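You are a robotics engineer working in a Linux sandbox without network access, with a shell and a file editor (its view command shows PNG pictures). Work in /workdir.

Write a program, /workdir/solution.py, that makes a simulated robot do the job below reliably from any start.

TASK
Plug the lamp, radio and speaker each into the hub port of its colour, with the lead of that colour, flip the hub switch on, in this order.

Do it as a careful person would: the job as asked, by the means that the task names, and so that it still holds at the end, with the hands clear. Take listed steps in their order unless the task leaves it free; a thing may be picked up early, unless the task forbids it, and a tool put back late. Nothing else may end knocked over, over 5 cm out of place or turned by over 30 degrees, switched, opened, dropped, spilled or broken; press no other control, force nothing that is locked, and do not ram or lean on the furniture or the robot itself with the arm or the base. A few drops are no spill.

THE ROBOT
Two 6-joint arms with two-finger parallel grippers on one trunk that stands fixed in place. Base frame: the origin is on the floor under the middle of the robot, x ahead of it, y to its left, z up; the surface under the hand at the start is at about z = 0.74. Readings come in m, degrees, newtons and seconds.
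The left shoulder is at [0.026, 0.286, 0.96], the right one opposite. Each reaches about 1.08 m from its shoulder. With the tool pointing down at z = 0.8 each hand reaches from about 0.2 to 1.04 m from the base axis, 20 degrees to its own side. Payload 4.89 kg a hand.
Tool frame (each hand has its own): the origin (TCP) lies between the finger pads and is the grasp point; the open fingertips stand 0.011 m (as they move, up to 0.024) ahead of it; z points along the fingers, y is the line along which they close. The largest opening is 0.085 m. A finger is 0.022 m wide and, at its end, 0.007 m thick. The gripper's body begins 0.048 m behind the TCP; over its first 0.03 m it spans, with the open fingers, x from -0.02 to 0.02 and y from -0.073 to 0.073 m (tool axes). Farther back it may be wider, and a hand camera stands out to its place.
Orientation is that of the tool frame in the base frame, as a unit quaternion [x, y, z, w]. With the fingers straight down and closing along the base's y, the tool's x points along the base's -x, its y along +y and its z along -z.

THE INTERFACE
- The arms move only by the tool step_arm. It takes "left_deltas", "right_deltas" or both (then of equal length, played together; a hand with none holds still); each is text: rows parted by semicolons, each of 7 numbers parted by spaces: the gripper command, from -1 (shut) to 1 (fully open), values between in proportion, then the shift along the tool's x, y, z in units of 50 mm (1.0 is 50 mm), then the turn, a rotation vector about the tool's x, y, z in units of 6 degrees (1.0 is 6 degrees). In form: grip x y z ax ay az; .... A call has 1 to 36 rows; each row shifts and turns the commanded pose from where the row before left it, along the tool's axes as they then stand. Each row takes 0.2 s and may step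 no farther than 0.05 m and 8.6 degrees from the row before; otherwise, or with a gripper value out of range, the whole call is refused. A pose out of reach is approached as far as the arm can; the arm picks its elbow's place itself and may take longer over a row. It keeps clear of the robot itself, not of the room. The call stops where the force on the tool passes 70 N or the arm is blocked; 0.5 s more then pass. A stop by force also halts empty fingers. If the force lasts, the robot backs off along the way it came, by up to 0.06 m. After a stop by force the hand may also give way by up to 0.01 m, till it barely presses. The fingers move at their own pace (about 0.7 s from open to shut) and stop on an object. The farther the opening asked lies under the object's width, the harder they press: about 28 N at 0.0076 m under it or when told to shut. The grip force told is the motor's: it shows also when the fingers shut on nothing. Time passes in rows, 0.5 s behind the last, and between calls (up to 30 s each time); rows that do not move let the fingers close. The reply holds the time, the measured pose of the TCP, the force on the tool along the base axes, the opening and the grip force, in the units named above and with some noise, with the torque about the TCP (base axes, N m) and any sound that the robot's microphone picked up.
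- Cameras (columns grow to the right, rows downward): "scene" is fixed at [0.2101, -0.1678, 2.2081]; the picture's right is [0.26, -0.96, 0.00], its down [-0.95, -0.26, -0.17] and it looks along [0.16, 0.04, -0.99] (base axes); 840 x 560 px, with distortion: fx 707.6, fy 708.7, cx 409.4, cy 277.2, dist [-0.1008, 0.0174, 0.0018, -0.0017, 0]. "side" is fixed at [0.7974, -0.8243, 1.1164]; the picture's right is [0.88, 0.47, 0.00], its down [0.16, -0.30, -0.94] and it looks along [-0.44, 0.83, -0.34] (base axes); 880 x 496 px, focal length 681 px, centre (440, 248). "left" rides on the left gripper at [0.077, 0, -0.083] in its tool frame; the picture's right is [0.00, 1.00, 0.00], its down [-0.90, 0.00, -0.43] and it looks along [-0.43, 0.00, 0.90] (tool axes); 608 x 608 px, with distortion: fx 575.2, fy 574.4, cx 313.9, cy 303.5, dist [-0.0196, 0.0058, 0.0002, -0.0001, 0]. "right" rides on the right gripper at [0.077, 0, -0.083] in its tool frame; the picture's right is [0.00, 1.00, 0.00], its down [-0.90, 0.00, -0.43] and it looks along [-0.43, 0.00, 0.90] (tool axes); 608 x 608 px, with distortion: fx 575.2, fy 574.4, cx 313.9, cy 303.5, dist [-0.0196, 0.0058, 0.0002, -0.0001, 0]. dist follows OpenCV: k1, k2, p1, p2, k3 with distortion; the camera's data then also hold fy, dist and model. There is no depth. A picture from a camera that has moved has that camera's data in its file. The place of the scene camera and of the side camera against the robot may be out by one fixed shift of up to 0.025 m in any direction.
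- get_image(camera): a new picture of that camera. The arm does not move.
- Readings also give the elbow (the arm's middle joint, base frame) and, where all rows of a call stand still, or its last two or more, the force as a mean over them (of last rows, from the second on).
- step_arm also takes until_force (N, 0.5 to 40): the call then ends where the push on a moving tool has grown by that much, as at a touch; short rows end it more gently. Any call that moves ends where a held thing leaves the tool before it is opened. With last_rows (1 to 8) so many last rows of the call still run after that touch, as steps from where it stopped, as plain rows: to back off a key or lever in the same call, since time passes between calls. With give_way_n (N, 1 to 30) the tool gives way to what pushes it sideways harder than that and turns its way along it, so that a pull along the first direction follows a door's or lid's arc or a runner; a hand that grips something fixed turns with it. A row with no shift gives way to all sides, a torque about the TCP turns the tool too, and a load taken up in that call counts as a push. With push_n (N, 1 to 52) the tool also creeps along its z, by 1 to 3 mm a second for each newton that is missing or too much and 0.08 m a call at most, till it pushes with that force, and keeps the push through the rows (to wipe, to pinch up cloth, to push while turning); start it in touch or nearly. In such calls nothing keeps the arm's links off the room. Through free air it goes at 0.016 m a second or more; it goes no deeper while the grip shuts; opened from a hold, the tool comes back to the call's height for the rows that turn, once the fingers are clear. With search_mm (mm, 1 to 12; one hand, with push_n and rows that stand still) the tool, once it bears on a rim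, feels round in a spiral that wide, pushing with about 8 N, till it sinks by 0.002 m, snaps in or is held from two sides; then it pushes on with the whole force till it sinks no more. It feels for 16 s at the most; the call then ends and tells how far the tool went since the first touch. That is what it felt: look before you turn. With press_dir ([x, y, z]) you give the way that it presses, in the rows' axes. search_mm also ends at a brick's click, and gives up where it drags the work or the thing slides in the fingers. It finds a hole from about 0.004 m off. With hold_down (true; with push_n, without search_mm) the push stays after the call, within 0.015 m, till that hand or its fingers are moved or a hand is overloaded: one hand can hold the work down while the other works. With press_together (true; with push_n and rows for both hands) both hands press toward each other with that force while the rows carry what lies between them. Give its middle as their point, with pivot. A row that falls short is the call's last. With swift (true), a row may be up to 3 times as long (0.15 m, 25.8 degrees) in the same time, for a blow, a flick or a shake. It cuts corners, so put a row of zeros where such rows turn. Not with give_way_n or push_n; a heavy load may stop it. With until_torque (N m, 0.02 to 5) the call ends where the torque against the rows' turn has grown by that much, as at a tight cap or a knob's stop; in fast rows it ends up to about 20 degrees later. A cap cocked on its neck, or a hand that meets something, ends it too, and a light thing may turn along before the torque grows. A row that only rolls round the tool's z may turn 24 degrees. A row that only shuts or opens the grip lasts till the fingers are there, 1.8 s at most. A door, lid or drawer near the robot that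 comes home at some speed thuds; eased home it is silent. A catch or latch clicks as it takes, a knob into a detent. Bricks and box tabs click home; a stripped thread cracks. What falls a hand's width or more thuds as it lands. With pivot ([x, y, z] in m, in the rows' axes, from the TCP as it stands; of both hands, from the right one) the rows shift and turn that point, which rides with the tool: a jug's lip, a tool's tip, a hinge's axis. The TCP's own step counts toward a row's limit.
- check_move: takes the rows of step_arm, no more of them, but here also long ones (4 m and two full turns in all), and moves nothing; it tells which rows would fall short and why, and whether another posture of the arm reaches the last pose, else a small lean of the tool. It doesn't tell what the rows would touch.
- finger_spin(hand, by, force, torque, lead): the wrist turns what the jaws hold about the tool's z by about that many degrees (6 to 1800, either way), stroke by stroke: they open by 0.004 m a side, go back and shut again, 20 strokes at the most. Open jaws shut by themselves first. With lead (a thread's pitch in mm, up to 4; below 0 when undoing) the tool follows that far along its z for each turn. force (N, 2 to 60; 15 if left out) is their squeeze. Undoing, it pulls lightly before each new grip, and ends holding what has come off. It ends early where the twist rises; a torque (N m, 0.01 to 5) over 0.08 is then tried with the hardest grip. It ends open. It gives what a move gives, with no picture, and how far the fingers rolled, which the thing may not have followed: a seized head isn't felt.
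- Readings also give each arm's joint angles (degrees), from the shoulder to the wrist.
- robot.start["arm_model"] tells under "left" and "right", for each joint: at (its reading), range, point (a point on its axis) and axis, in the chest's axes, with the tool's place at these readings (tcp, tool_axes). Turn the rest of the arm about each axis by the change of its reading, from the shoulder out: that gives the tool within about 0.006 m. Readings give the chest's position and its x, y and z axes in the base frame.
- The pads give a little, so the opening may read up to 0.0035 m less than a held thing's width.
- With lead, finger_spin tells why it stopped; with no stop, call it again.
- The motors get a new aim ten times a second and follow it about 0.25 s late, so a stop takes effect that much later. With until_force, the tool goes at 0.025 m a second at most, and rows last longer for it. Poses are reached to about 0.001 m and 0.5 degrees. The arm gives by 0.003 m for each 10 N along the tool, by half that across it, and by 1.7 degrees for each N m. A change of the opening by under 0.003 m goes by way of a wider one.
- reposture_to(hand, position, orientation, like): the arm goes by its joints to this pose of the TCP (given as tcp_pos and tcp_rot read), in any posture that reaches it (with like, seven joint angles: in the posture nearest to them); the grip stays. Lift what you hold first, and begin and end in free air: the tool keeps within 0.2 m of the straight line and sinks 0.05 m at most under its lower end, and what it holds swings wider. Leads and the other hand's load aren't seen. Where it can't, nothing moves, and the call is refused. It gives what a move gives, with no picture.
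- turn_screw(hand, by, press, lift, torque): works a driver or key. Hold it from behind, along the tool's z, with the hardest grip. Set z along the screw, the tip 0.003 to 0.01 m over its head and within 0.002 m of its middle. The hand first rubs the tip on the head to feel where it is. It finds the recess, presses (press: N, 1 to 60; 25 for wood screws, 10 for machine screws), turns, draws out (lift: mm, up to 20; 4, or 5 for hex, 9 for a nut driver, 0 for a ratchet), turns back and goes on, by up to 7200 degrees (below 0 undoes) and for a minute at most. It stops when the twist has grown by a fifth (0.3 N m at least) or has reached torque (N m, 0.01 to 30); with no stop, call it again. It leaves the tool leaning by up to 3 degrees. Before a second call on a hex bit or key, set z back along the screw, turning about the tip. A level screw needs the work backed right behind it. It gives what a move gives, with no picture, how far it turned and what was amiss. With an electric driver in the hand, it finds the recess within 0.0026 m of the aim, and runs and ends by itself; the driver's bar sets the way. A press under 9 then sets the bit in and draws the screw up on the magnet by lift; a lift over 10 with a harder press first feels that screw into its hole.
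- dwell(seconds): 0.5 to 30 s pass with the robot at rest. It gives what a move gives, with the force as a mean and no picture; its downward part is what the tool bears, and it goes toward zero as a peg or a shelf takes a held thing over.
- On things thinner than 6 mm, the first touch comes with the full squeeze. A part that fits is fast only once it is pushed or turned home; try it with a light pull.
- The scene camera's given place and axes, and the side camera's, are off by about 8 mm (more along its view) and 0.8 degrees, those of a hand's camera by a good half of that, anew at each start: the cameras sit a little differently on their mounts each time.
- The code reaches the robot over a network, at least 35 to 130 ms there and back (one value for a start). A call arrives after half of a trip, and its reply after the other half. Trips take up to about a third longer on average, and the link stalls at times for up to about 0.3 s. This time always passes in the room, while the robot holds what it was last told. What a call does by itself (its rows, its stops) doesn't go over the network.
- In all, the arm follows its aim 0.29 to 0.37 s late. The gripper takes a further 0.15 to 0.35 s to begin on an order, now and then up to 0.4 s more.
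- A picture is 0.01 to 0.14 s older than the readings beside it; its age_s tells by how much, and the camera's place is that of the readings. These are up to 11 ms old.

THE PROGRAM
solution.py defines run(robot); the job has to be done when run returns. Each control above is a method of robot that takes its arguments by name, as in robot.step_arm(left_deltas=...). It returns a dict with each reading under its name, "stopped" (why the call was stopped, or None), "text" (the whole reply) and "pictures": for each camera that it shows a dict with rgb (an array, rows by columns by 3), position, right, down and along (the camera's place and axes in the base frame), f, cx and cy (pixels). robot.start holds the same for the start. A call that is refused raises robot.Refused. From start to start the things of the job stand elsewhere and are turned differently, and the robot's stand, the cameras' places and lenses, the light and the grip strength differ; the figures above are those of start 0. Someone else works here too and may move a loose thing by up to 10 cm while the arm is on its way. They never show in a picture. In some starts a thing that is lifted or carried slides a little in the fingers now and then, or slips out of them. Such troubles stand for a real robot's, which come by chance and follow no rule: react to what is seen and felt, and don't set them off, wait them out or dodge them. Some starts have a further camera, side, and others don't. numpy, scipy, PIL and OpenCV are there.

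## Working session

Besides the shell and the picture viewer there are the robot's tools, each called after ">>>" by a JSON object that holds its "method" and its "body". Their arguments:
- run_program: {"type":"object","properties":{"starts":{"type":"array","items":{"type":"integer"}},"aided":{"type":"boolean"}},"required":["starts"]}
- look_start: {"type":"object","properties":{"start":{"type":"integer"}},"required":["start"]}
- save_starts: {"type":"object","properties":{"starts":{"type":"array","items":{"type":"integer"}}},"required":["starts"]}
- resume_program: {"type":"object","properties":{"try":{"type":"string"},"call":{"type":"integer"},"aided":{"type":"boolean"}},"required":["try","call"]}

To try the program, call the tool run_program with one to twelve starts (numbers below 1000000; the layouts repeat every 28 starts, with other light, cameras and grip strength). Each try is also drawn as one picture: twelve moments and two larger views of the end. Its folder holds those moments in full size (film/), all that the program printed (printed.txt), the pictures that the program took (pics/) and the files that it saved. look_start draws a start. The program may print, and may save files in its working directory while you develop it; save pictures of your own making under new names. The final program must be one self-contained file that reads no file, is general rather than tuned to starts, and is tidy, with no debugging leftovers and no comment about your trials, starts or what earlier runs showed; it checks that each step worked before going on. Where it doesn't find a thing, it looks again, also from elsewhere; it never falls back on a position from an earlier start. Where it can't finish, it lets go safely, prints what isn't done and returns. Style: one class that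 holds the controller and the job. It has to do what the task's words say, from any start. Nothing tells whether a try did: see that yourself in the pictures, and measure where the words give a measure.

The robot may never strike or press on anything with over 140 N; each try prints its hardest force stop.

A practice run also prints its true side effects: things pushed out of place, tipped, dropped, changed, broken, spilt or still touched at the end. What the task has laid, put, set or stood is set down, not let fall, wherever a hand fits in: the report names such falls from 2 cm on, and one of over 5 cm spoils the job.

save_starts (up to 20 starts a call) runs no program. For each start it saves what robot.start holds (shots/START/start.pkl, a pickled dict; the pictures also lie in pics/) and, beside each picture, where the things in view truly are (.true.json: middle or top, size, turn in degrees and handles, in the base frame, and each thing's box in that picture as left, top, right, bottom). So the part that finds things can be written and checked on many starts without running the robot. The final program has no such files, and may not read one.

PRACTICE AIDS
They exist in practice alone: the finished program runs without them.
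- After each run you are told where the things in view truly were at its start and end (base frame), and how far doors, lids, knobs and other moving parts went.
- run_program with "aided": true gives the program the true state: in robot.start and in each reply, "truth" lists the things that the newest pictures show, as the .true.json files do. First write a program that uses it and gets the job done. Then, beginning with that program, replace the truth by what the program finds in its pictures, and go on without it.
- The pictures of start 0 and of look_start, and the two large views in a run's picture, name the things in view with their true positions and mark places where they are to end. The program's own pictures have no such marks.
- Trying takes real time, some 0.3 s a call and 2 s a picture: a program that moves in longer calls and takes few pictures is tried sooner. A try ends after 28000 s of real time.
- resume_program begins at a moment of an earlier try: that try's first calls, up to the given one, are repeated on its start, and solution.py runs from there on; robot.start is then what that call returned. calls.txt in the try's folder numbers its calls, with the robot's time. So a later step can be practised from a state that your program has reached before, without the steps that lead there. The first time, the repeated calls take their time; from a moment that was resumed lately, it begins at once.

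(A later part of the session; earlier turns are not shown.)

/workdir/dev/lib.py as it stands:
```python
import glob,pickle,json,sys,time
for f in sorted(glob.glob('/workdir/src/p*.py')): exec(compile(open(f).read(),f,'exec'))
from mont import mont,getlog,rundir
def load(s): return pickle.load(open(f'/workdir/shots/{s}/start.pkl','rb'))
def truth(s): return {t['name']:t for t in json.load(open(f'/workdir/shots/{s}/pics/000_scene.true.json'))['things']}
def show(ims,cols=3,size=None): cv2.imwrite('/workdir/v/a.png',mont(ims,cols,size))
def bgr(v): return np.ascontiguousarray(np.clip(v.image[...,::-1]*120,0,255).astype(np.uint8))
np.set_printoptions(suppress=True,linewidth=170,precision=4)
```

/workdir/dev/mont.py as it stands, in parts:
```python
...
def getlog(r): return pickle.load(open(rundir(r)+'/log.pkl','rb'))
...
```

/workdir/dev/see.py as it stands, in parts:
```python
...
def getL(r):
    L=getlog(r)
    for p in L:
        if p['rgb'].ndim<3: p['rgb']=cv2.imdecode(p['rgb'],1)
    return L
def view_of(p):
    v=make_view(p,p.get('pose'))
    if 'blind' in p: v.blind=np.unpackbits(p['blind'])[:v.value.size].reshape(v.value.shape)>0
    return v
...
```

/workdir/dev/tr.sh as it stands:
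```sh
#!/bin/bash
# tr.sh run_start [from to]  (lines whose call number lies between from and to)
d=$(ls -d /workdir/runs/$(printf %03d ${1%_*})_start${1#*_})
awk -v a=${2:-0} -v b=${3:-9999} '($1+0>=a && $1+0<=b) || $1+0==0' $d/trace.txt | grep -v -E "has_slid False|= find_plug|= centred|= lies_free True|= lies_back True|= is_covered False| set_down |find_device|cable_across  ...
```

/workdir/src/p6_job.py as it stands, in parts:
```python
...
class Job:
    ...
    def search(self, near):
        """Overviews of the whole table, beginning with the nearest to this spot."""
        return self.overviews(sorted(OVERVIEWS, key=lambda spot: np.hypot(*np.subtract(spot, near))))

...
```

```bash
cd /workdir && sed -n 820,1200p src/p6_job.py
```

```text
    def take_over(self, taker):
        """Shut a hand on the body of the plug that the other one holds out; if it is askew, try with a roll."""
        giver, back = OTHER[taker], motion((0.001, 0, -0.037))
        held = self.held[giver]
        self.opening[taker] = 0.042
        self.travel(**{taker: self.body_grip(held.kind, self.tool(giver) @ held.pose, self.tool(giver))[0] @ back})
        for roll in np.radians((0, 14, -14, 0)):
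            self.measure_held(giver)
            grip, width = self.body_grip(held.kind, self.tool(giver) @ held.pose, self.tool(giver))
            if grip[:3, 2] @ (self.tool(giver) @ held.pose)[:3, 2] < np.cos(np.radians(22)):
                raise RuntimeError("the plug has turned in the fingers")
            self.opening[taker], grip = width + 0.014, grip @ motion(rotvec=(0, 0, roll))
            self.move(taker, grip @ motion((0, 0, -0.02)), grip @ motion((0, 0, -0.002)), pace=0.02)
            self.settle(taker, grip, 0.0007)
            self.grip(taker, 0.0)
            if -0.002 < self.width(taker) - width < 0.001:
                return
            self.grip(taker, 0.042)
            self.move(taker, grip @ back)
        raise RuntimeError("the second hand did not shut on the plug's body")

    def hand_over(self, giver):
        """Pass the plug to the other hand, which takes it so that it points out between the fingers."""
        taker, held, meeting = OTHER[giver], self.held[giver], self.meeting_pose(giver)
        self.move(giver, raised(self.tool(giver), 0.05), pace=0.02)
        self.travel(**{giver: meeting})
        self.take_over(taker)
        held.pose = inverse(self.tool(taker)) @ self.tool(giver) @ held.pose
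        held.lean, held.width = 45, self.width(taker)
        self.held = {taker: held}
        self.grip(giver, 0.045)
        self.move(giver, *(self.tool(giver) @ motion(by) for by in ((0.005, 0, -0.035), (0, 0, -0.075), WATCHING)))
        rolled = [self.tool(taker) @ motion(rotvec=(0, 0, by)) for by in (np.pi / 2, -np.pi / 2)]
        held.showing = {taker: min(rolled, key=lambda pose: pose[0, 0] - 3 * self.reaches(taker, pose)),
                        giver: self.tool(giver)}
        self.inspect(taker)

    def inspect(self, hand):
        """Show the plug side on to the other hand's camera, and check that it still stands out of the fingers."""
        other, held = OTHER[hand], self.held[hand]
        self.travel(**{hand: held.showing[hand]})
        self.travel(**{other: held.showing[other]})
        self.measure_held(hand)
        self.opening[other] = MAX_OPENING
        self.move(other, self.parked(other))
        if place(inverse(held.pose), hand_points(held.width))[:, 2].max() > -0.001 or held.pose[2, 2] < 0.88:
            raise RuntimeError("the plug has slid too far in the fingers")

    # ------------------------------------------------------------ plugging in

    def over_socket(self, socket, kind, facing, in_hand, height):
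        """The tool pose that holds a plug's tip this high over a socket, facing along or against its x."""
        origin = socket[:3, 3] + UP * (height + PLUGS[kind].shell[2])
        return frame(origin, -UP, socket[:3, 0] * facing) @ inverse(in_hand)

    def winding(self, hand, pose, port):
        """By how many degrees the cable from a port is wound round the fingers once the wrist has turned to this pose.

        It leaves the fingers on the side away from the camera, and the hand has come round the front of the hub.
        """
        arm = self.arms[hand]
        turned = np.degrees((solve_arm(arm, pose) - arm.at)[[0, 5]] @ arm.axis[[0, 5], 2])
        return abs(bearing(arm.tool[:3, 0]) % 360 + turned + 35 - (bearing(pose[:3, 3] - port) + 35) % 360)

    def facings(self, hand, colour, kind, in_hand):
        """The ways round in which this hand gets the plug into its socket, the better first."""
        socket, found = self.socket(colour, kind), {}
        for facing in (1, -1) if colour in self.overturned else (-1, 1):
            poses = [self.over_socket(socket, kind, facing, in_hand, height) for height in (0.035, -0.012)]
            if self.reaches(hand, *poses, poses[0] @ motion((0.04, 0, -0.02))):
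                found[facing] = self.winding(hand, poses[0], self.socket(colour, "A")[:3, 3])
            elif kind == "A" and not found:
                return []
        return list(found) if kind == "A" else sorted(found, key=found.get)

    def pickers(self, colour, kind, plug):
        """The hands that get at a lying plug while the other one gets at its socket, if may be with reach to spare."""
        plug = frame(plug[:3, 3], plug[:3, 2] * [1, 1, 0], plug[:3, 0])
        grip = self.front_grip(kind, plug)[0]
        in_hand = inverse(self.body_grip(kind, plug, grip)[0]) @ plug

        def serves(hand, leans):
            return all(self.facings(OTHER[hand], colour, kind, motion(rotvec=(0, by, 0)) @ in_hand) for by in leans)

        hands = [hand for hand in (HANDS if plug[1, 2] > 0 else HANDS[::-1])
                 if self.reaches(hand, grip, raised(grip, 0.08)) and serves(hand, [0])]
        return sorted(hands, key=lambda hand: not serves(hand, (-0.15, -0.07, 0.07, 0.15)))

    def sees_socket(self, view, colour):
        """Measure a device's socket anew, where it was or else anywhere in view."""
        socket = fit_socket(view, self.devices[colour]) if colour in self.devices else None
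        if socket is not None:
            self.devices[colour] = socket
        return socket is not None or colour in self.note_devices(view)

    def peek(self, hand, colour):
        """Measure a device's socket from either side, past the cable that hangs from the hand."""
        tool = self.tool(hand)
        for side in (0.02, -0.02):
            aside = tool @ motion((0, side, -0.01))
            self.move(hand, aside, aside, pace=0.02)
            if self.sees_socket(self.look(hand), colour):
                return True
        return False

    def aim(self, hand, facing):
        """Hold the plug over its socket, clear that of cables and check that nothing has moved."""
        held = self.held[hand]
        colour, kind, sweeps = held.colour, held.kind, 0
        for _ in range(5):
            self.travel(**{hand: self.over_socket(self.socket(colour, kind), kind, facing, held.pose, 0.03)})
            view = self.look_at_held(hand, [hand])[0]
            if self.has_slid(hand, view):
                self.inspect(hand)
                continue
            seen = kind == "A" or self.sees_socket(view, colour) or self.peek(hand, colour)
            across = self.cable_across(view, self.socket(colour, kind))
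            if across is None or sweeps == 2:
                return seen
            self.sweep(hand, facing, across)
            sweeps += 1
        raise RuntimeError("the plug keeps sliding in the fingers")

    def cable_across(self, view, socket):
        """If a cable shows across this socket, the nearer way to push it off; else None."""
        middle, found = socket[:3, 3], []
        near = outline_mask(view, [place(socket, box_corners((-0.035, -0.035, 0), (0.035, 0.035, 0)))]) & ~view.blind
        for mask in view.masks.values():
            for pixel, along in cable_spots(mask & near, pixels_per_metre(view, middle)):
                point, ahead = on_level(view, [pixel, pixel + 5 * along], middle[2] + CABLE_RADIUS)
                across = unit(np.cross(ahead - point, UP))
                offset = (point - middle) @ across
                if abs(offset) < 0.003 + 0.003 * abs(across @ socket[:3, 1]):
                    found.append((np.linalg.norm(point - middle), across * np.sign(offset + 1e-9)))
        distance, across = min(found, key=lambda spot: spot[0], default=(1.0, None))
        return across if distance < 0.02 else None

    def sweep(self, hand, facing, across):
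        """Push a cable off the socket with the tip of the plug in the hand."""
        held = self.held[hand]
        low = self.over_socket(self.socket(held.colour, held.kind), held.kind, facing, held.pose, 0.0015)

        def farthest(way):
            poses = [shifted(low, way * by) for by in (0.016, 0.012, 0.008, 0.004)]
            return next((p for p in poses if self.lift_needed(place(p, self.bulk(hand)), 0.001, 0.0005) <= 0), low)

        self.move(hand, raised(farthest(-across), 0.012), farthest(-across), farthest(across), low, pace=0.006)

    def withdraw(self, hand):
        """Let go of a seated plug and leave sideways; a device that comes along by its cable is put back."""
        held, tool = self.held.pop(hand), self.tool(hand)
        for _ in range(3):
            self.grip(hand, self.width(hand) + 0.012)
            self.move(hand, tool @ motion((0.014, 0, 0.003)), tool @ motion((0.02, 0, -0.022)), pace=0.01)
            if held.kind == "A" or self.is_home(self.look(hand), held.colour, held.kind):
                break
            self.move(hand, tool, tool @ motion((0, 0, 0.005)), pace=0.01)
        self.move(hand, self.tool(hand) @ motion((0.01, 0, -0.06)), pace=0.02)

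    def is_home(self, view, colour, kind):
        """Whether a plug is seen standing where it was plugged in."""
        seat = self.seated[colour, kind]
        key_on_plug(view, colour, kind, seat)
        plug = fit_plug([view], colour, kind, seat, seat[:3, 1], (1.5, 1.5, 0.5, 3, 3, 3))
        body = outline_mask(view, [place(plug, plug_parts(kind)[0][0])]) & ~view.blind
        return apart(plug, seat)[0] < 0.004 and np.sum(view.masks[colour] & body) > 0.88 * np.sum(body)

    def push(self, hand, socket):
        """Feel for the socket and push, rocking a plug that sticks half way; tell whether it snapped home."""
        held = self.held[hand]
        pressing = {"push_n": 20, "press_dir": held.pose[:3, 2].tolist()}
        mouth = motion(place(held.pose, (0, 0, 0.005)))

        def height():
            return (self.tool(hand) @ held.pose - socket)[2, 3]

        for _ in range(4):
            stopped = self.play({hand: [self.tool(hand)] * 3}, search_mm=3, **pressing)
            if "snap" in self.now["text"] or not self.false_alarm(stopped):
                break
        for by in np.radians((5, -10, 15, -20, 10)):
            if "snap" in self.now["text"] or height() > 0.65 * PLUGS[held.kind].shell[2] or not self.holding(hand):
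                break
            self.play({hand: [self.tool(hand) @ mouth @ motion(rotvec=(0, by * part, 0)) @ inverse(mouth)
                              for part in (0.25, 0.5, 0.75, 1, 1, 1)]}, **pressing)
        return "snap" in self.now["text"] and height() < 0.005

    def swing_out(self, hand):
        """Draw the slack of the lead in the hand to the front left, so that no loop of it lies round the next port."""
        port = self.socket(self.held[hand].colour, "A")[:3, 3]
        for side in (135, 150, 165, 180):
            pose = pointing_down(port + 0.22 * heading(side) + 0.085 * UP, side)
            if self.reaches(hand, pose) and self.is_apart(hand, pose):
                return self.travel(**{hand: pose})

    def insert(self, hand):
        """Push the plug in the hand home. If it does not go although it was well aimed, turn it round."""
        held = self.held[hand]
        colour, kind = held.colour, held.kind
        for go in range(5 if kind == "A" else 3):
            facings = self.facings(hand, colour, kind, held.pose)
            if not facings:
                break
            facing = facings[0 if kind == "A" else go % len(facings)]
            if not self.aim(hand, facing):
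                continue
            socket, aimed = self.socket(colour, kind), held.pose
            self.settle(hand, self.over_socket(socket, kind, facing, aimed, 0.003), 0.0006)
            if self.push(hand, socket):
                self.seated[colour, kind] = frame(socket[:3, 3] + UP * 0.0005, -UP, socket[:3, 0])
                return self.withdraw(hand)
            self.move(hand, raised(self.tool(hand), 0.025), pace=0.01)
            self.inspect(hand)
            if kind == "A" and np.hypot(*place(inverse(aimed) @ held.pose, (0, 0, 0.01))[:2]) < 0.003:
                self.overturned ^= {colour}
        if kind == "C":
            self.strayed.add(colour)
        raise RuntimeError("the plug did not go in")

    def attempt(self, colour, kind):
        """One go at a plug: it ends in its socket, or in a place where it is easier to pick up."""
        if kind == "C":
            self.find_device(colour)
        near, lying, _ = self.find_plug(colour, kind)
        toward = 180 if lying is None else bearing(lying.pose[:3, 2])
        hands = [] if lying is None else self.pickers(colour, kind, lying.pose)
        above = self.look_at(hands + self.hands_for(near), near, 0.2, [toward, toward + 180, 180], (22, 10, 0, -10))
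        if above is None:
            raise RuntimeError("the plug is out of reach")
        seen = self.plug_in_view(above, colour, kind)
        if seen is None and lying is not None and lying.credit > 0.88:
            raise RuntimeError("the plug is not where it was")
        plug = seen.pose if seen is not None and seen.match > 0.88 else None
        hands = [] if plug is None else self.pickers(colour, kind, plug)
        if not hands or not self.clear_grip(above, colour, kind, plug):
            return self.relay(colour)
        plug = self.look_closer(hands[0], colour, kind, seen, above)
        if plug[2, 2] < -0.35:
            return self.smooth_down(hands[0], kind, plug)
        self.pick(hands[0], colour, kind, plug)
        self.hand_over(hands[0])
        if kind == "C" and PORTS[colour] == max(PORTS.values()):
            self.swing_out(OTHER[hands[0]])
        self.insert(OTHER[hands[0]])

    def recover(self):
        """After a step has failed: lay down what is still held, and open the hands."""
        self.current.clear()
        for hand in sorted(HANDS, key=lambda hand: hand in self.held):
            try:
                if self.holding(hand):
                    self.set_down(hand)
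            except RuntimeError as trouble:
                print(f"  while laying the plug down: {trouble}")
            try:
                if self.holding(hand):
                    tool = self.tool(hand)
                    self.feel(hand, raised(tool, self.lift_needed(place(tool, self.bulk(hand)), 0.005, 0.002)), 3)
                if self.opening[hand] < 0.035:
                    self.let_go(hand)
                self.opening[hand] = MAX_OPENING if self.tool(hand)[2, 3] > self.table + 0.12 else self.opening[hand]
                self.travel(**{hand: self.parked(hand)})
            except RuntimeError as trouble:
                print(f"  while clearing the {hand} hand: {trouble}")

    def try_to(self, name, step, *what):
        """Do a step and tell whether it went through; if not, make ready for the next try."""
        try:
            step(*what)
            return True
        except RuntimeError as trouble:
            print(f"{name}: {trouble}")
            self.recover()
            return False

    def sort_leads(self):
        """Part the loose leads, the top one first, and lay back those that are needed later.

        A lead that is plugged in while it runs under another would end looped through it.
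        """
        tries = {colour: 0 for colour in PORTS if len(self.loose_ends(colour)) == 2}
        later = set(list(tries)[1:])
        while True:
            untidy = [colour for colour in reversed(tries) if tries[colour] < 3
                      and (not self.lies_free(colour) or colour in later and not self.lies_back(colour))]
            if not untidy:
                return
            costs = [min((hold.cost for hold in self.holds(colour)), default=1) + 0.1 * tries[colour] + 0.02 * rank
                     for rank, colour in enumerate(untidy)]
            colour = untidy[np.argmin(costs)]
            tries[colour] += 1
            if self.try_to(f"{colour} lead", self.relay, colour):
                later.discard(colour)

    def connect(self, colour, kind):
        """Plug one end of a lead in; after two failures in a row, begin afresh by laying it down anew."""
        if kind == "A":
            self.try_to("leads", self.sort_leads)
        name, failures = f"{colour} USB-{kind} plug", 0
        for _ in range(9):
            if failures == 2:
                self.try_to(name, self.relay, colour)
            failures = 0 if self.try_to(name, self.attempt, colour, kind) else failures % 2 + 1
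            if (colour, kind) in self.seated:
                return
        raise RuntimeError(f"the {name} could not be plugged in")

    # ------------------------------------------------------------ the switch and the whole job

    def switch_on(self):
        """Press the rocker's far end with shut fingers until it is seen to be on."""
        rocker = place(self.hub, (0, SWITCH, 0))
        presses = [(hand, pointing_down(place(self.hub, (0.0125, SWITCH, 0.002 + fingertip(0))), side))
                   for side, hand in product((270, 90), self.hands_for(rocker))]
        presses = [(hand, press) for hand, press in presses if self.reaches(hand, press, raised(press, 0.1))
                   and self.lift_needed(place(raised(press, 0.008), hand_points(0)), 0.001, 0.001) <= 0]
        for (hand, press), force in zip(presses[:1] * 2 + presses, (3, 6, 10)):
            self.opening[hand] = 0.0
            self.bring(hand, raised(press, 0.06))
            self.settle(hand, raised(press, 0.014), 0.001)
            self.feel(hand, press, force)
            clicked = "click" in self.now["text"]
            self.move(hand, raised(press, 0.08), pace=0.02)
            view = self.look_at([hand, OTHER[hand]], rocker, 0.2, [270, 250, 90], (-10, 0, 10))
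            seen = None if view is None else rocker_is_on(view, self.hub)
            self.switched = clicked if seen is None else seen
            if self.switched:
                return
        raise RuntimeError("the switch did not go on")

    def is_empty(self, colour, kind, sides):
        """Whether a socket is seen to be empty from straight above."""
        socket = self.socket(colour, kind)
        view = self.look_over(socket[:3, 3], sides)
        if view is None:
            return False
        if kind == "A":
            return slot_colour(view, socket) < 0.6
        seen = find_sockets(view, socket[2, 3], self.hub_mask(view))
        return bool(free_sockets(view, colour, [socket] + [pose for pose in seen if apart(pose, socket)[0] < 0.035]))

    def check_plugs(self):
        """Look at every socket, and strike off each plug that is missing in two pictures."""
        for colour, kind in list(self.seated):
            if kind == "C":
                self.try_to(DEVICES[colour].name, self.keep_upright, colour)
            if self.is_empty(colour, kind, (180, 90)) and self.is_empty(colour, kind, (270, 0, 90)):
                print(f"the {colour} USB-{kind} plug has come out")
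                del self.seated[colour, kind]
                self.strayed.add(colour)

    def undone(self):
        return [key for key in product(PORTS, PLUGS) if key not in self.seated]

    def run(self):
        try:
            self.calibrate()
            for colour in DEVICES:
                self.try_to(DEVICES[colour].name, self.find_device, colour)
            for _ in range(3):
                for colour, kind in self.undone():
                    self.connect(colour, kind)
                self.check_plugs()
                if not self.undone():
                    self.switch_on()
                    break
        except RuntimeError as trouble:
            print(f"giving up: {trouble}")
        self.recover()
        for colour, kind in self.undone():
            target = "hub" if kind == "A" else DEVICES[colour].name
            print(f"not done: the {colour} lead is not plugged into the {target}")
        if not self.switched:
            print("not done: the hub is not switched on")


def run(robot):
    Job(robot).run()
```

```bash
cd /workdir && dev/tr.sh 37_11 255 345 | head -70; python3 dev/see.py 37_11:59:73 5 330 && cp v/a.png v/b.png; python3 dev/see.py 37_27:50:63 5 330
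```

```text
256 451.4 p60 fit [-6. 29.8] p-1 r0 [150. 30.] err [-0.5 0.2 1.3]
257 455.4 p60 aim left 1
259 457.8 p61 truth [-0.7 0.6 ] tilt 1
259 457.8 p61 = sees_socket False
261 459.4 p62 = peek True
261 459.4 p62 = cable_across [-0.249, 0.968, -0.0]
261 459.4 p62 sweep left 1 [-0.249, 0.968, -0.0]
264 465.5 p63 truth [-0.4 0.4 0.8] tilt 1
264 465.5 p63 = cable_across [-0.387, 0.922, 0.0]
264 465.5 p63 sweep left 1 [-0.387, 0.922, 0.0]
267 471.1 p64 truth [-1.2 -0.3 0.8] tilt 1
267 471.1 p64 = sees_socket False
269 472.8 p65 = sees_socket False
271 474.4 p66 = sees_socket False
271 474.4 p66 = peek False
271 474.4 p66 = cable_across [-0.397, 0.918, 0.0]
271 474.4 p66 aim left 1
273 475.6 p67 truth [-0.7 -0.1 0.5] tilt 1
273 475.6 p67 = sees_socket False
275 477.4 p68 = sees_socket False
277 479.0 p69 = sees_socket False
277 479.0 p69 = peek False
277 479.0 p69 = cable_across [-0.391, 0.92, 0.0]
277 479.0 p69 sweep left 1 [-0.391, 0.92, 0.0]
280 484.6 p70 truth [-0.9 0.1 1.3] tilt 0
280 484.6 p70 = sees_socket False
282 486.2 p71 = sees_socket False
284 487.6 p72 = sees_socket False
284 487.6 p72 = peek False
284 487.6 p72 = cable_across [-0.41, 0.912, 0.0]
284 487.6 p72 sweep left 1 [-0.41, 0.912, 0.0]
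287 493.4 p73 truth [-0. -0.5 0.8] tilt 1
287 493.4 p73 = sees_socket False
289 495.0 p74 = sees_socket False
291 496.6 p75 = sees_socket False
291 496.6 p75 = peek False
291 496.6 p75 = cable_across [-0.416, 0.91, 0.0]
291 496.6 p75 aim left 1
293 497.9 p76 truth [0.1 0. 0.6] tilt 1
293 497.9 p76 = sees_socket False
295 499.4 p77 = sees_socket False
297 501.3 p78 = sees_socket False
297 501.3 p78 = peek False
297 501.3 p78 = cable_across [-0.446, 0.895, 0.0]
297 501.3 p78 sweep left 1 [-0.446, 0.895, 0.0]
300 507.1 p79 truth [-0.3 0.3 ] tilt 1
300 507.1 p79 = sees_socket False
302 508.6 p80 = sees_socket False
304 510.1 p81 = sees_socket False
304 510.1 p81 = peek False
304 510.1 p81 = cable_across [-0.412, 0.911, 0.0]
304 510.1 p81 sweep left 1 [-0.412, 0.911, 0.0]
307 516.0 p82 truth [-0.1 0.1 1. ] tilt 2
307 516.0 p82 = sees_socket False
309 517.5 p83 = sees_socket False
311 519.2 p84 = sees_socket False
311 519.2 p84 = peek False
311 519.2 p84 = cable_across [-0.436, 0.9, 0.0]
311 519.2 p84 recover
311 519.2 p84 lay C 0.000 0.000 [-0.097 -0.249]
315 529.5 p84 ! 3 touch [0.0, -0.0, 0.0]
320 539.0 p84 attempt yellow C
338 567.8 p92 = sees_socket False
338 567.8 p92 stand_up yellow [0.882, 0.146,]
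340 569.0 p93 tip_up [[0.884, 0.154,] [0.472, 0.881, 0.0] [-0.881, 0.472, 0.0] [0.0442 0.0461]] [0.882, 0.146, 0.765]
344 577.6 p93 shut left 49.6
```

View /workdir/v/b.png

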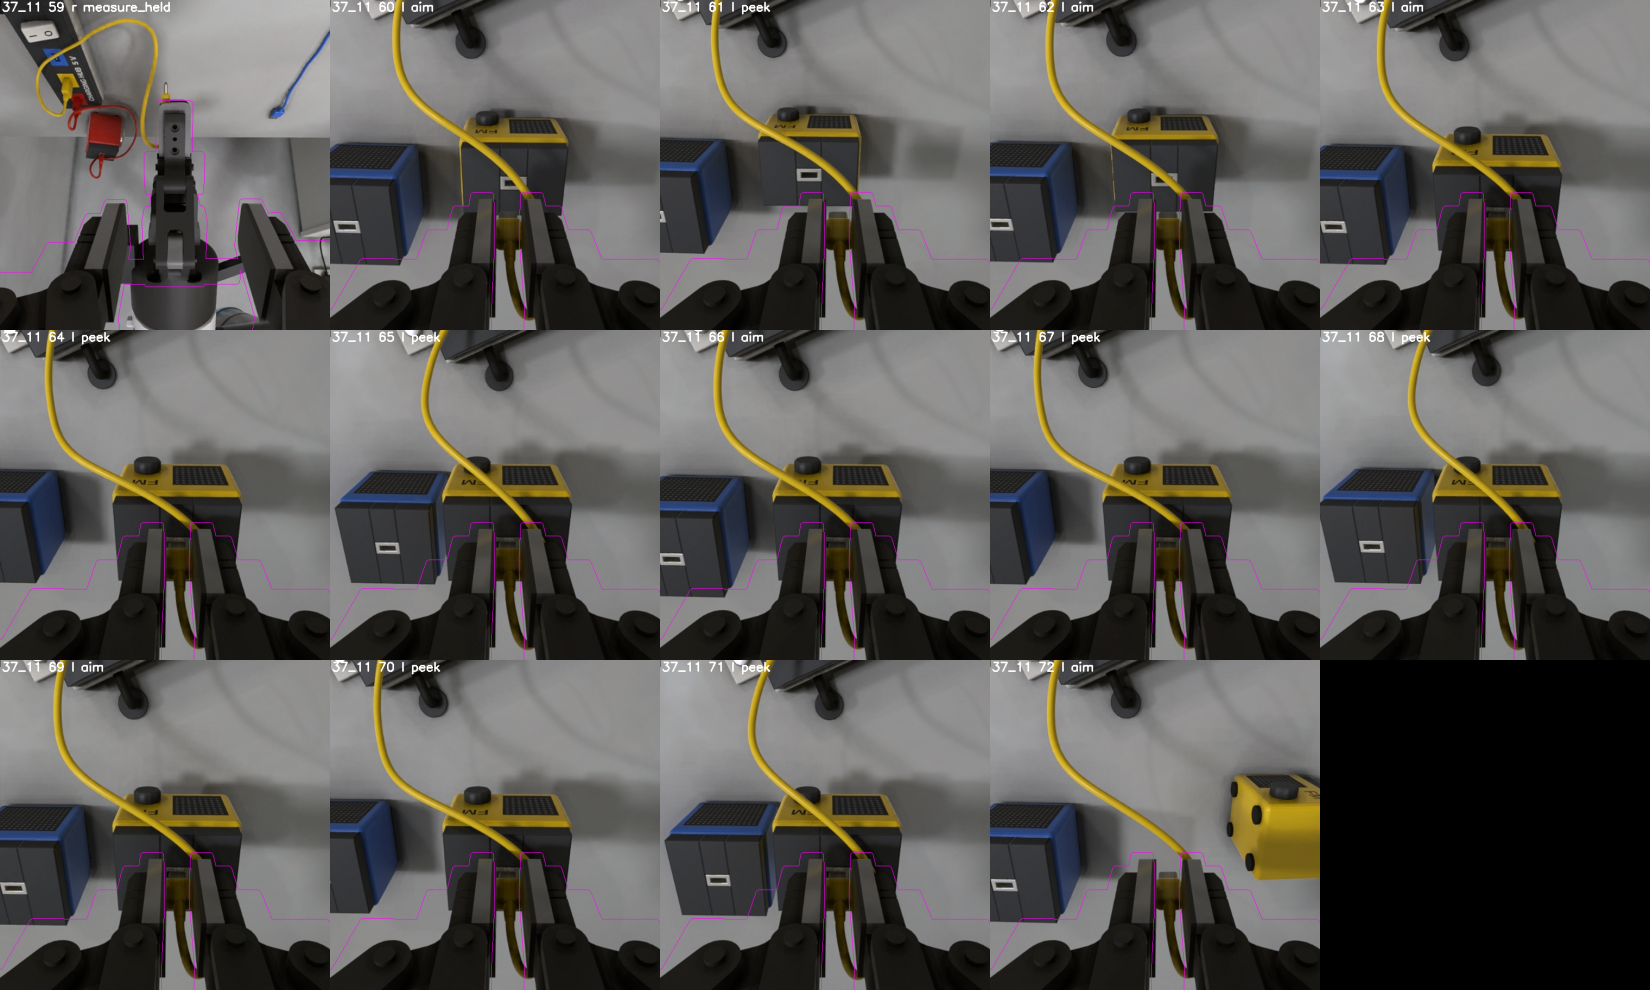

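View /workdir/v/a.png

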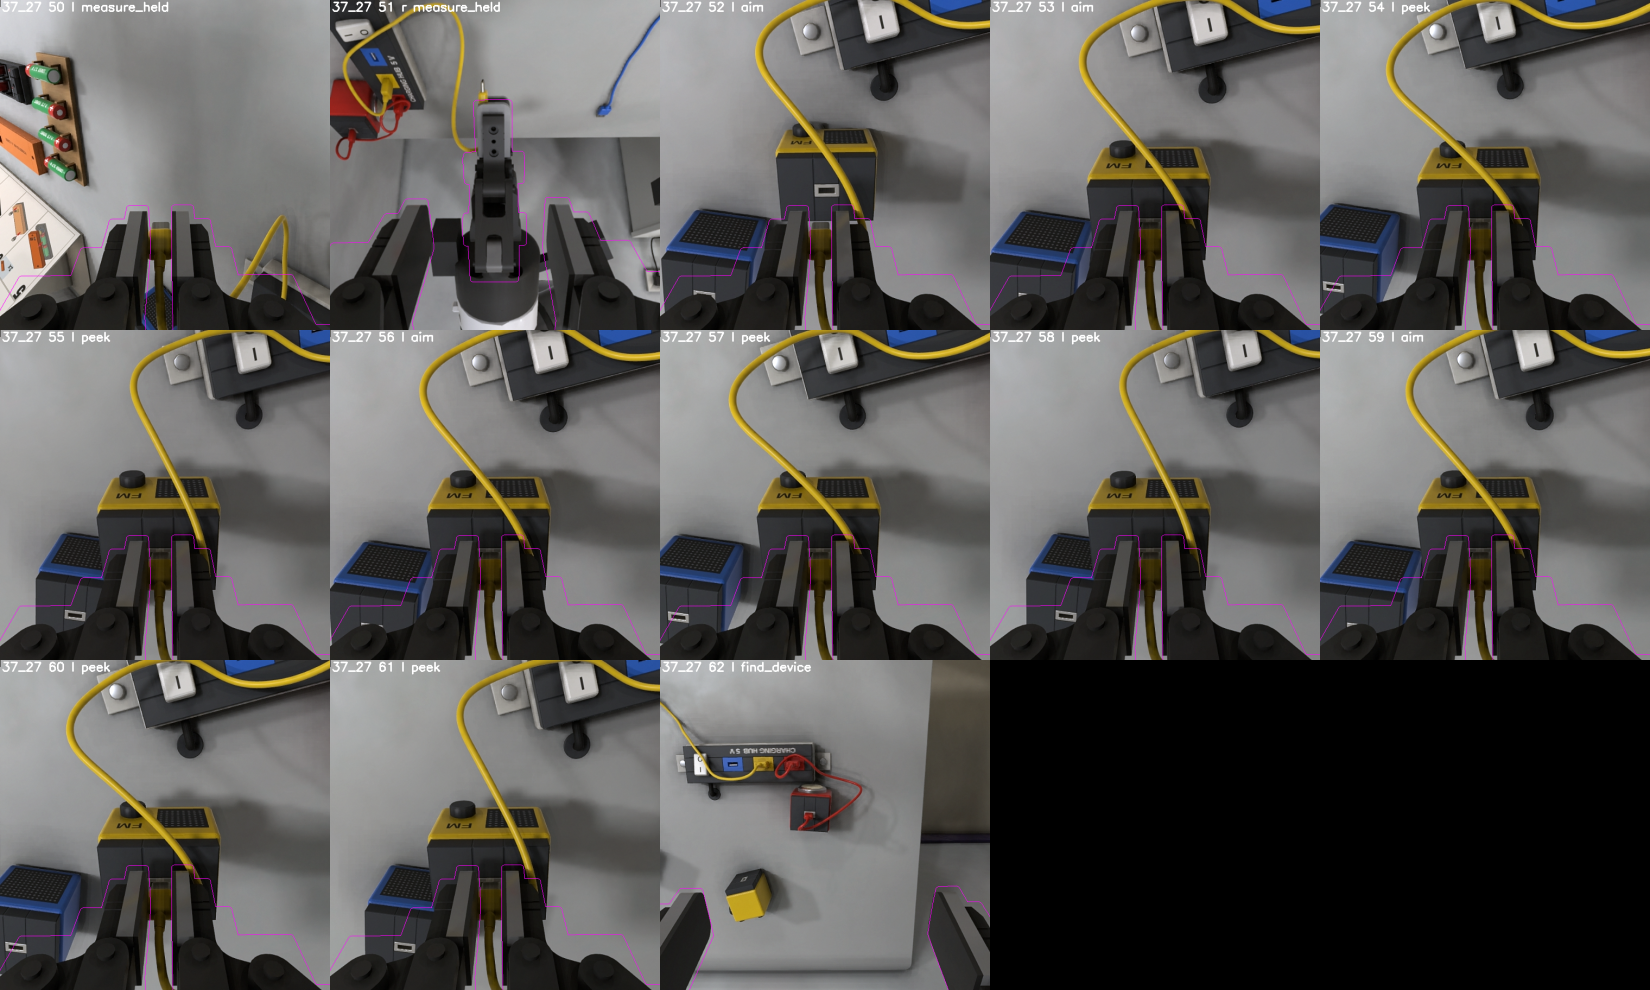

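```bash
cd /workdir && cat dev/harness.py | cut -c1-260; cd dev; python3 - <<'E'
from see import *
for r,idx in(('37_11',range(60,67)),('37_27',range(52,57))):
    L=getL(r)
    for i in idx:
        p=L[i]; t=p['truth']
        print(r,i,p['call'],{n:(np.round(np.array(v['centre'])*1e3,1).tolist()) for n,v in t.items() if 'yellow' in n and 'centre' in v})
E
sed -n 260,266p ../runs/037_start11/calls.txt | cut -c1-200
```

```text
# ================================================================ development harness
import pickle, time, base64, traceback, zlib
RESUME = None
STOP_AFTER = None
LOG, LINES, SNAPS, STACK, FITS = [], [], [], [], []
STATE = ('mounts', 'opening', 'table', 'hub', 'devices', 'seated', 'held', 'overturned', 'arms', 'strayed')
T0 = time.time()
class Wrap:
    def __init__(s, r): s.r = r; s.start = r.start; s.n = 0; s.Refused = r.Refused; s.t = 0; s.truth = {}; s.last = r.start
    def __getattr__(s, name):
        def f(**k):
            s.n += 1
            o = getattr(s.r, name)(**k)
            s.t = o.get('time', s.t)
            if name == 'get_image':
                p = dict(o['pictures'][k['camera']]); p['cam'] = k['camera']; p['tag'] = STACK[-1] if STACK else ''
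                p['read'] = {a: b for a, b in s.last.items() if a not in ('pictures', 'text')}; p['fits'] = []; p['call'] = s.n
                p['rgb'] = cv2.imencode('.png', p['rgb'])[1]
                p['truth'] = {t['name']: t for t in o.get('truth', [])}
                LOG.append(p)
                if len(LOG) % 8 == 0: pickle.dump(LOG, open('log.pkl', 'wb'))
            else:
                s.last = o
                extra = [l for l in o['text'].splitlines() if 'heard' in l]
                opts = {a: b for a, b in k.items() if 'deltas' not in a and a != 'press_dir'}
                if o.get('stopped') or extra or 'push_n' in opts:
                    say('!', *opts.values(), (o.get('stopped') or '').replace('stopped in row', '').replace('; the commanded pose is now the measured one', '').replace('it sank and bears again, or is held from two sides', 'sank'), *extra, *[l.split(':')[1] for
            return o
        return f
def say(*a):
    LINES.append('%3d %5.1f p%-2d ' % (W.n, W.t, len(LOG)) + ' ' * len(STACK) + ' '.join(str(x) for x in a))
    with open('trace.txt', 'a') as f: f.write(LINES[-1] + '\n')
    if W.t > LIMIT[0]: LIMIT[0] = 1e9; raise KeyboardInterrupt
LIMIT = [1500]
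def short(x):
    if isinstance(x, np.ndarray) and x.shape == (4, 4):
        return '<%.1f %.1f %.1f z%.0f/%.1f x%.0f>' % (*x[:3, 3] * 1e3, bearing(x[:3, 2]), np.degrees(np.arcsin(np.clip(x[2, 2], -1, 1))), bearing(x[:3, 0]))
    if isinstance(x, np.ndarray): return str(np.round(x, 3).tolist()) if x.size < 7 else 'arr'
    if isinstance(x, (list, tuple)): return '[' + ' '.join(short(i) for i in x[:4]) + ']'
    if isinstance(x, SimpleNamespace): return 'view' if hasattr(x, 'image') else short(list(vars(x).values()))
    if isinstance(x, float): return '%.4f' % x
    return str(x)
def traced(name, fn):
    def f(self, *a, **k):
        if name in SNAP_AT:
            SNAPS.append((W.n, name, short(a), pickle.dumps({s: getattr(self, s) for s in STATE if hasattr(self, s)})))
            pickle.dump(SNAPS, open('snaps.pkl', 'wb'))
        if name not in QUIET: say(name, *[short(x) for x in a])
        STACK.append(name)
        try: o = fn(self, *a, **k)
        except RuntimeError as e:
            STACK.pop()
            if not getattr(e, 'said', 0): say('X', name, e); e.said = 1
            raise
        STACK.pop()
        if name in QUIET or o is not None: say('=', name, short(o), *([short(h.pose) for h in self.held.values()] if name == 'measure_held' else []))
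        if STOP_AFTER and STOP_AFTER(name, a): raise KeyboardInterrupt
        return o
    return f
SNAP_AT = ('switch_on', 'attempt', 'check_plugs', 'sort_leads', 'relay')
QUIET = ('peek', 'is_empty', 'is_covered', 'lies_free', 'lies_back', 'centred', 'cable_across', 'is_home', 'sees_socket', 'find_plug', 'plug_in_view', 'clear_grip', 'has_slid', 'measure_held')
SKIP = ('tool joints width reaches socket solids lift_needed bulk play way move follow travel settle feel grip parked bring look viewpoint '
        'look_over look_closer winding is_arched is_apart swing_out turns_freely table_spots solid_mask has_room set_ups holding false_alarm look_down search course loose_ends laying_pose is_handy ways_to_spots ways_along_lanes holds stretched relay_plans cove
for _n, _f in list(vars(Job).items()):
    if callable(_f) and _n not in SKIP and not _n.startswith('_'): setattr(Job, _n, traced(_n, _f))
_look = Job.look
def _look2(self, *a, **k):
    v = _look(self, *a, **k); v.log = LOG[-1]; v.log['pose'] = v.pose; v.log['blind'] = np.packbits(v.blind); return v
Job.look = _look2
_match = plug_match
def plug_match(view, colour, kind, pose):
    m = _match(view, colour, kind, pose)
    if hasattr(view, 'log'): view.log['fits'].append((colour, kind, pose, m))
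    return m
_fc = fit_cameras
def fit_cameras(*a):
    o = _fc(*a); say('calib', short(o[0]), '%.2f' % o[2], len(a[0])); return o
_grip = Job.grip
def _grip2(self, hand, opening):
    _grip(self, hand, opening)
    if opening == 0: say('shut', hand, '%.1f' % (self.width(hand) * 1e3), self.now[hand + '_finger_force'], short(self.tool(hand)))
Job.grip = _grip2
def run(robot):
    global W
    W = Wrap(robot)
    try:
        if RESUME:
            job = Job.__new__(Job); job.robot = W; job.scenes = {}; job.current = set(); job.strayed = set(); job.switched = False; job.missed = []; W.n = RESUME[0]; job.now = robot.start if 'left_tcp_pos' in robot.start else W.dwell(seconds=0.5)
            vars(job).update(pickle.loads(zlib.decompress(base64.b64decode(RESUME[1]))))
            DEV(job)
        else:
            DEV(Job(W))
    except KeyboardInterrupt: pass
    except Exception as e:
        LINES.append('' if isinstance(e, RuntimeError) else traceback.format_exc(limit=-3)); print('ended by', repr(e))
    finally:
        say('real %.0f s' % (time.time() - T0))
        open('trace.txt', 'w').write('\n'.join(LINES) + '\n')
        pickle.dump(LOG, open('log.pkl', 'wb')); pickle.dump(SNAPS, open('snaps.pkl', 'wb'))
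_lah = Job.look_at_held
def _lah2(self, hand, hands):
    views = _lah(self, hand, hands); h = self.held[hand]; pose = self.tool(hand) @ h.pose
    for v in views: v.log['prior'] = (h.colour, h.kind, pose, hand)
    t = views[-1].log['truth'].get(f'{h.colour} lead usb-{h.kind.lower()} plug')
    if t and len(hands) == 1:
        c = place(pose, (0, 0, PLUGS[h.kind].shell[2] - t['size'][2] / 2))
        say('truth', np.round(pose[:3, :3].T @ (t['centre'] - c) * 1e3, 1), 'tilt %.0f' % (t['tilt'] - 90 - np.degrees(np.arcsin(pose[2, 2]))))
    return views
Job.look_at_held = _lah2
def DEV(job):
    if job.hub is not None: job.calibrate = lambda: None
    job.run()
_slot = slot_colour
def slot_colour(*a):
    o = _slot(*a)
    if o == o: say('slot %.2f' % o)
    return o
_settle = Job.settle
def _settle2(self, hand, goal, within=0.0005):
    _settle(self, hand, goal, within); d, t = apart(self.tool(hand), goal)
    if d > within or t > 0.6: say('unsettled', hand, np.round(place(inverse(goal), self.tool(hand)[:3, 3]) * 1e3, 1), '%.1f' % t, np.round(self.now[hand + '_contact_force']))
Job.settle = _settle2
_sd = Job.set_down
def _sd2(self, hand):
    h = self.held[hand]; w = self.laying_way(hand, h, self.tool(hand))[1]
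    if w: say('lay', h.kind, '%.3f' % h.trail, '%.3f' % getattr(h, 'cost', 0), np.round(place(inverse(self.hub), w[-1][:3, 3])[:2], 3))
    _sd(self, hand)
Job.set_down = _sd2

_fh = fit_held
def fit_held(views, colour, kind, tool, guess, width):
    o = _fh(views, colour, kind, tool, guess, width); pose = tool @ o[0]
    for v, sc in zip(views, o[1]): v.log['fits'].append((colour, kind, pose, sc))
    t = views[-1].log['truth'].get(f'{colour} lead usb-{kind.lower()} plug') or views[0].log['truth'].get(f'{colour} lead usb-{kind.lower()} plug')
    e = t and np.round(tool[:3, :3].T @ (t['centre'] - place(pose, (0, 0, PLUGS[kind].shell[2] - t['size'][2] / 2))) * 1e3, 1)
    say('fit', np.round(o[0][::2, 3][:2] * 1e3, 1), 'p%.0f r%.0f' % tuple(np.degrees([np.arctan2(o[0][0, 2], o[0][2, 2]), np.arctan2(*o[0][1, :2])])), o[1].round(), 'err', e)
    return o
_lc = Job.look_closer
def _lc2(self, hand, colour, kind, *a):
    o = _lc(self, hand, colour, kind, *a); t = LOG[-1]['truth'].get(f'{colour} lead usb-{kind.lower()} plug')
    say('lies dip %.0f roll %.0f' % (-np.degrees(np.arcsin(o[2, 2])), np.degrees(np.arcsin(o[2, 1]))), t and 'true %.0f' % (90 - t['tilt']))
    return o
Job.look_closer = _lc2

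_ts = top_shades
def top_shades(view, socket):
    o = _ts(view, socket)
    if STACK and STACK[-1] == 'keep_upright': say('top %.2f' % np.median(o))
    return o
37_11 60 259 {'short yellow lead': [794.0, 109.0, 809.0], 'yellow lead usb-a plug': [745.0, 170.0, 777.0], 'yellow lead usb-c plug': [860.0, 85.0, 834.0], 'yellow radio': [857.0, 89.0, 766.0]}
37_11 61 261 {'short yellow lead': [800.0, 116.0, 814.0], 'yellow lead usb-a plug': [745.0, 170.0, 777.0], 'yellow lead usb-c plug': [866.0, 102.0, 844.0], 'yellow radio': [857.0, 89.0, 766.0]}
37_11 62 264 {'short yellow lead': [796.0, 110.0, 811.0], 'yellow lead usb-a plug': [745.0, 170.0, 777.0], 'yellow lead usb-c plug': [862.0, 89.0, 836.0], 'yellow radio': [857.0, 89.0, 766.0]}
37_11 63 267 {'short yellow lead': [794.0, 109.0, 811.0], 'yellow lead usb-a plug': [745.0, 170.0, 777.0], 'yellow lead usb-c plug': [860.0, 88.0, 837.0], 'yellow radio': [856.0, 89.0, 798.0]}
37_11 64 269 {'short yellow lead': [802.0, 118.0, 815.0], 'yellow lead usb-a plug': [745.0, 170.0, 777.0], 'yellow lead usb-c plug': [868.0, 108.0, 846.0], 'yellow radio': [865.0, 109.0, 808.0]}
37_11 65 271 {'short yellow lead': [791.0, 102.0, 814.0], 'yellow lead usb-a plug': [745.0, 170.0, 777.0], 'yellow lead usb-c plug': [851.0, 69.0, 847.0], 'yellow radio': [848.0, 70.0, 808.0]}
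37_11 66 273 {'short yellow lead': [795.0, 109.0, 810.0], 'yellow lead usb-a plug': [745.0, 170.0, 777.0], 'yellow lead usb-c plug': [860.0, 88.0, 834.0], 'yellow radio': [857.0, 89.0, 795.0]}
37_27 52 204 {'short yellow lead': [727.0, -69.0, 816.0], 'yellow lead usb-a plug': [695.0, 20.0, 777.0], 'yellow lead usb-c plug': [778.0, -110.0, 838.0], 'yellow radio': [775.0, -107.0, 766.0]}
37_27 53 207 {'short yellow lead': [727.0, -69.0, 815.0], 'yellow lead usb-a plug': [695.0, 20.0, 777.0], 'yellow lead usb-c plug': [778.0, -108.0, 836.0], 'yellow radio': [774.0, -108.0, 798.0]}
37_27 54 209 {'short yellow lead': [731.0, -61.0, 820.0], 'yellow lead usb-a plug': [695.0, 20.0, 777.0], 'yellow lead usb-c plug': [784.0, -89.0, 845.0], 'yellow radio': [780.0, -89.0, 807.0]}
37_27 55 211 {'short yellow lead': [725.0, -76.0, 818.0], 'yellow lead usb-a plug': [695.0, 20.0, 777.0], 'yellow lead usb-c plug': [774.0, -128.0, 848.0], 'yellow radio': [770.0, -128.0, 809.0]}
37_27 56 213 {'short yellow lead': [727.0, -70.0, 814.0], 'yellow lead usb-a plug': [695.0, 20.0, 777.0], 'yellow lead usb-c plug': [779.0, -110.0, 837.0], 'yellow radio': [775.0, -110.0, 798.0]}
260 459.4 s step_arm
261 459.5 s get_image
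262 464.1 s step_arm
263 465.5 s step_arm
264 465.6 s get_image
265 469.8 s step_arm
266 471.1 s step_arm
```

```bash
cd /workdir/dev; python3 - <<'E'
import glob,re
out=[]
for d in sorted(glob.glob('../runs/03[0-7]_start*')):
    try: T=open(d+'/trace.txt').read().splitlines()
    except: continue
    cur=None
    for l in T:
        m=re.search(r' attempt (\w+) (\w)',l)
        if m and '=' not in l: cur=m[1]+m[2]
        m=re.search(r'p(\d+) +sweep \w+ -?1 (\[.*\])',l)
        if m: out.append((cur,'%d_%s:%d'%(int(d[8:11]),d.split('start')[1],int(m[1])-1),m[2]))
for o in out: print(*o)
E
```

```text
yellowA 30_16:100 [0.215, -0.977, 0.0]
yellowC 31_17:51 [-0.951, -0.308, 0.0]
yellowC 31_18:71 [-0.41, -0.912, 0.0]
blueA 31_20:63 [0.529, -0.849, 0.0]
blueA 31_22:60 [0.499, -0.866, 0.0]
blueA 31_23:69 [-0.396, 0.918, -0.0]
blueA 31_24:65 [-0.502, 0.865, -0.0]
blueC 31_24:74 [-0.609, -0.793, 0.0]
blueC 31_24:75 [0.654, 0.757, -0.0]
yellowC 32_1:50 [-0.042, 0.999, 0.0]
yellowC 32_1:51 [-0.169, 0.986, 0.0]
redC 32_27:32 [-0.966, -0.259, 0.0]
redC 32_27:33 [-0.969, -0.247, 0.0]
yellowC 32_27:53 [0.473, 0.881, -0.0]
redC 35_7:29 [-0.366, -0.931, 0.0]
redC 36_11:38 [-0.331, -0.944, 0.0]
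redC 36_11:39 [-0.308, -0.951, 0.0]
yellowC 36_11:58 [-0.218, 0.976, -0.0]
yellowC 36_11:59 [-0.304, 0.953, -0.0]
yellowC 36_11:61 [-0.314, 0.949, -0.0]
yellowC 36_11:62 [-0.322, 0.947, -0.0]
yellowC 36_11:64 [-0.349, 0.937, 0.0]
yellowC 36_11:65 [-0.346, 0.938, 0.0]
redC 36_12:38 [-0.916, -0.401, 0.0]
redC 36_12:39 [0.909, 0.416, -0.0]
blueA 36_14:66 [0.751, -0.66, -0.0]
blueC 36_14:78 [0.256, 0.967, -0.0]
redC 36_27:32 [0.968, 0.251, -0.0]
redC 36_27:33 [-0.975, -0.222, 0.0]
redC 37_11:40 [-0.29, -0.957, 0.0]
redC 37_11:41 [0.31, 0.951, -0.0]
yellowC 37_11:61 [-0.249, 0.968, -0.0]
yellowC 37_11:62 [-0.387, 0.922, 0.0]
yellowC 37_11:68 [-0.391, 0.92, 0.0]
yellowC 37_11:71 [-0.41, 0.912, 0.0]
yellowC 37_11:77 [-0.446, 0.895, 0.0]
yellowC 37_11:80 [-0.412, 0.911, 0.0]
redC 37_16:36 [0.408, 0.913, -0.0]
blueC 37_16:73 [0.388, 0.922, -0.0]
blueA 37_25:86 [0.829, -0.559, -0.0]
redC 37_26:41 [-0.987, -0.161, 0.0]
redC 37_27:32 [0.981, 0.194, -0.0]
redC 37_27:33 [0.985, 0.171, -0.0]
yellowC 37_27:52 [0.501, 0.866, -0.0]
redC 37_3:35 [0.136, 0.991, -0.0]
redC 37_3:36 [-0.236, -0.972, 0.0]
```

```bash
cd /workdir/dev; cat > sw.py <<'E'
from see import *
ims=[]
for s in sys.argv[1].split():
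    r,i=s.split(':'); L=getlog(r); p=L[int(i)]
    if p['rgb'].ndim<3: p['rgb']=cv2.imdecode(p['rgb'],1)
    v=view_of(p); im=np.clip(v.image[...,::-1]*170,0,255).astype(np.uint8)[200:480,180:460].copy()
    cv2.putText(im,s,(3,16),0,0.5,(0,255,0),1); ims.append(im)
show(ims,7,250)
E
python3 sw.py "31_17:51 31_18:71 31_24:74 31_24:75 32_1:50 32_1:51 32_27:32 32_27:33 32_27:53 35_7:29 36_11:38 36_11:39 36_11:58 36_12:38 36_12:39 36_14:78 36_27:32 37_11:40 37_11:41 37_11:61 37_16:36 37_16:73 37_26:41 37_27:32 37_27:33 37_27:52 37_3:35 37_3:36"
```

```text
Traceback (most recent call last):
  File "/workdir/dev/sw.py", line 4, in <module>
    r,i=s.split(':'); L=getlog(r); p=L[int(i)]
                        ~~~~~~^^^
  File "/workdir/dev/mont.py", line 10, in getlog
    def getlog(r): return pickle.load(open(rundir(r)+'/log.pkl','rb'))
                                      ~~~~^^^^^^^^^^^^^^^^^^^^^^^^^^^
FileNotFoundError: [Errno 2] No such file or directory: '/workdir/runs/031_start18/log.pkl'
```

View /workdir/v/a.png

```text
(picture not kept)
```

```bash
cd /workdir/dev; df -h /workdir | tail -1; sed -i 's/^    r,i=s.split(.:.); L=getlog(r); p=L\[int(i)\]/    r,i=s.split(":")\n    try: p=getlog(r)[int(i)]\n    except Exception: continue/' sw.py
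python3 sw.py "31_17:51 31_18:71 31_24:74 31_24:75 32_1:50 32_1:51 32_27:32 32_27:33 32_27:53 35_7:29 36_11:38 36_11:39 36_11:58 36_12:38 36_12:39 36_14:78 36_27:32 37_11:40 37_11:41 37_11:61 37_16:36 37_16:73 37_26:41 37_27:32 37_27:33 37_27:52 37_3:35 37_3:36"
```

```text
/dev/vda        252G  4.3G   77G   6% /
```

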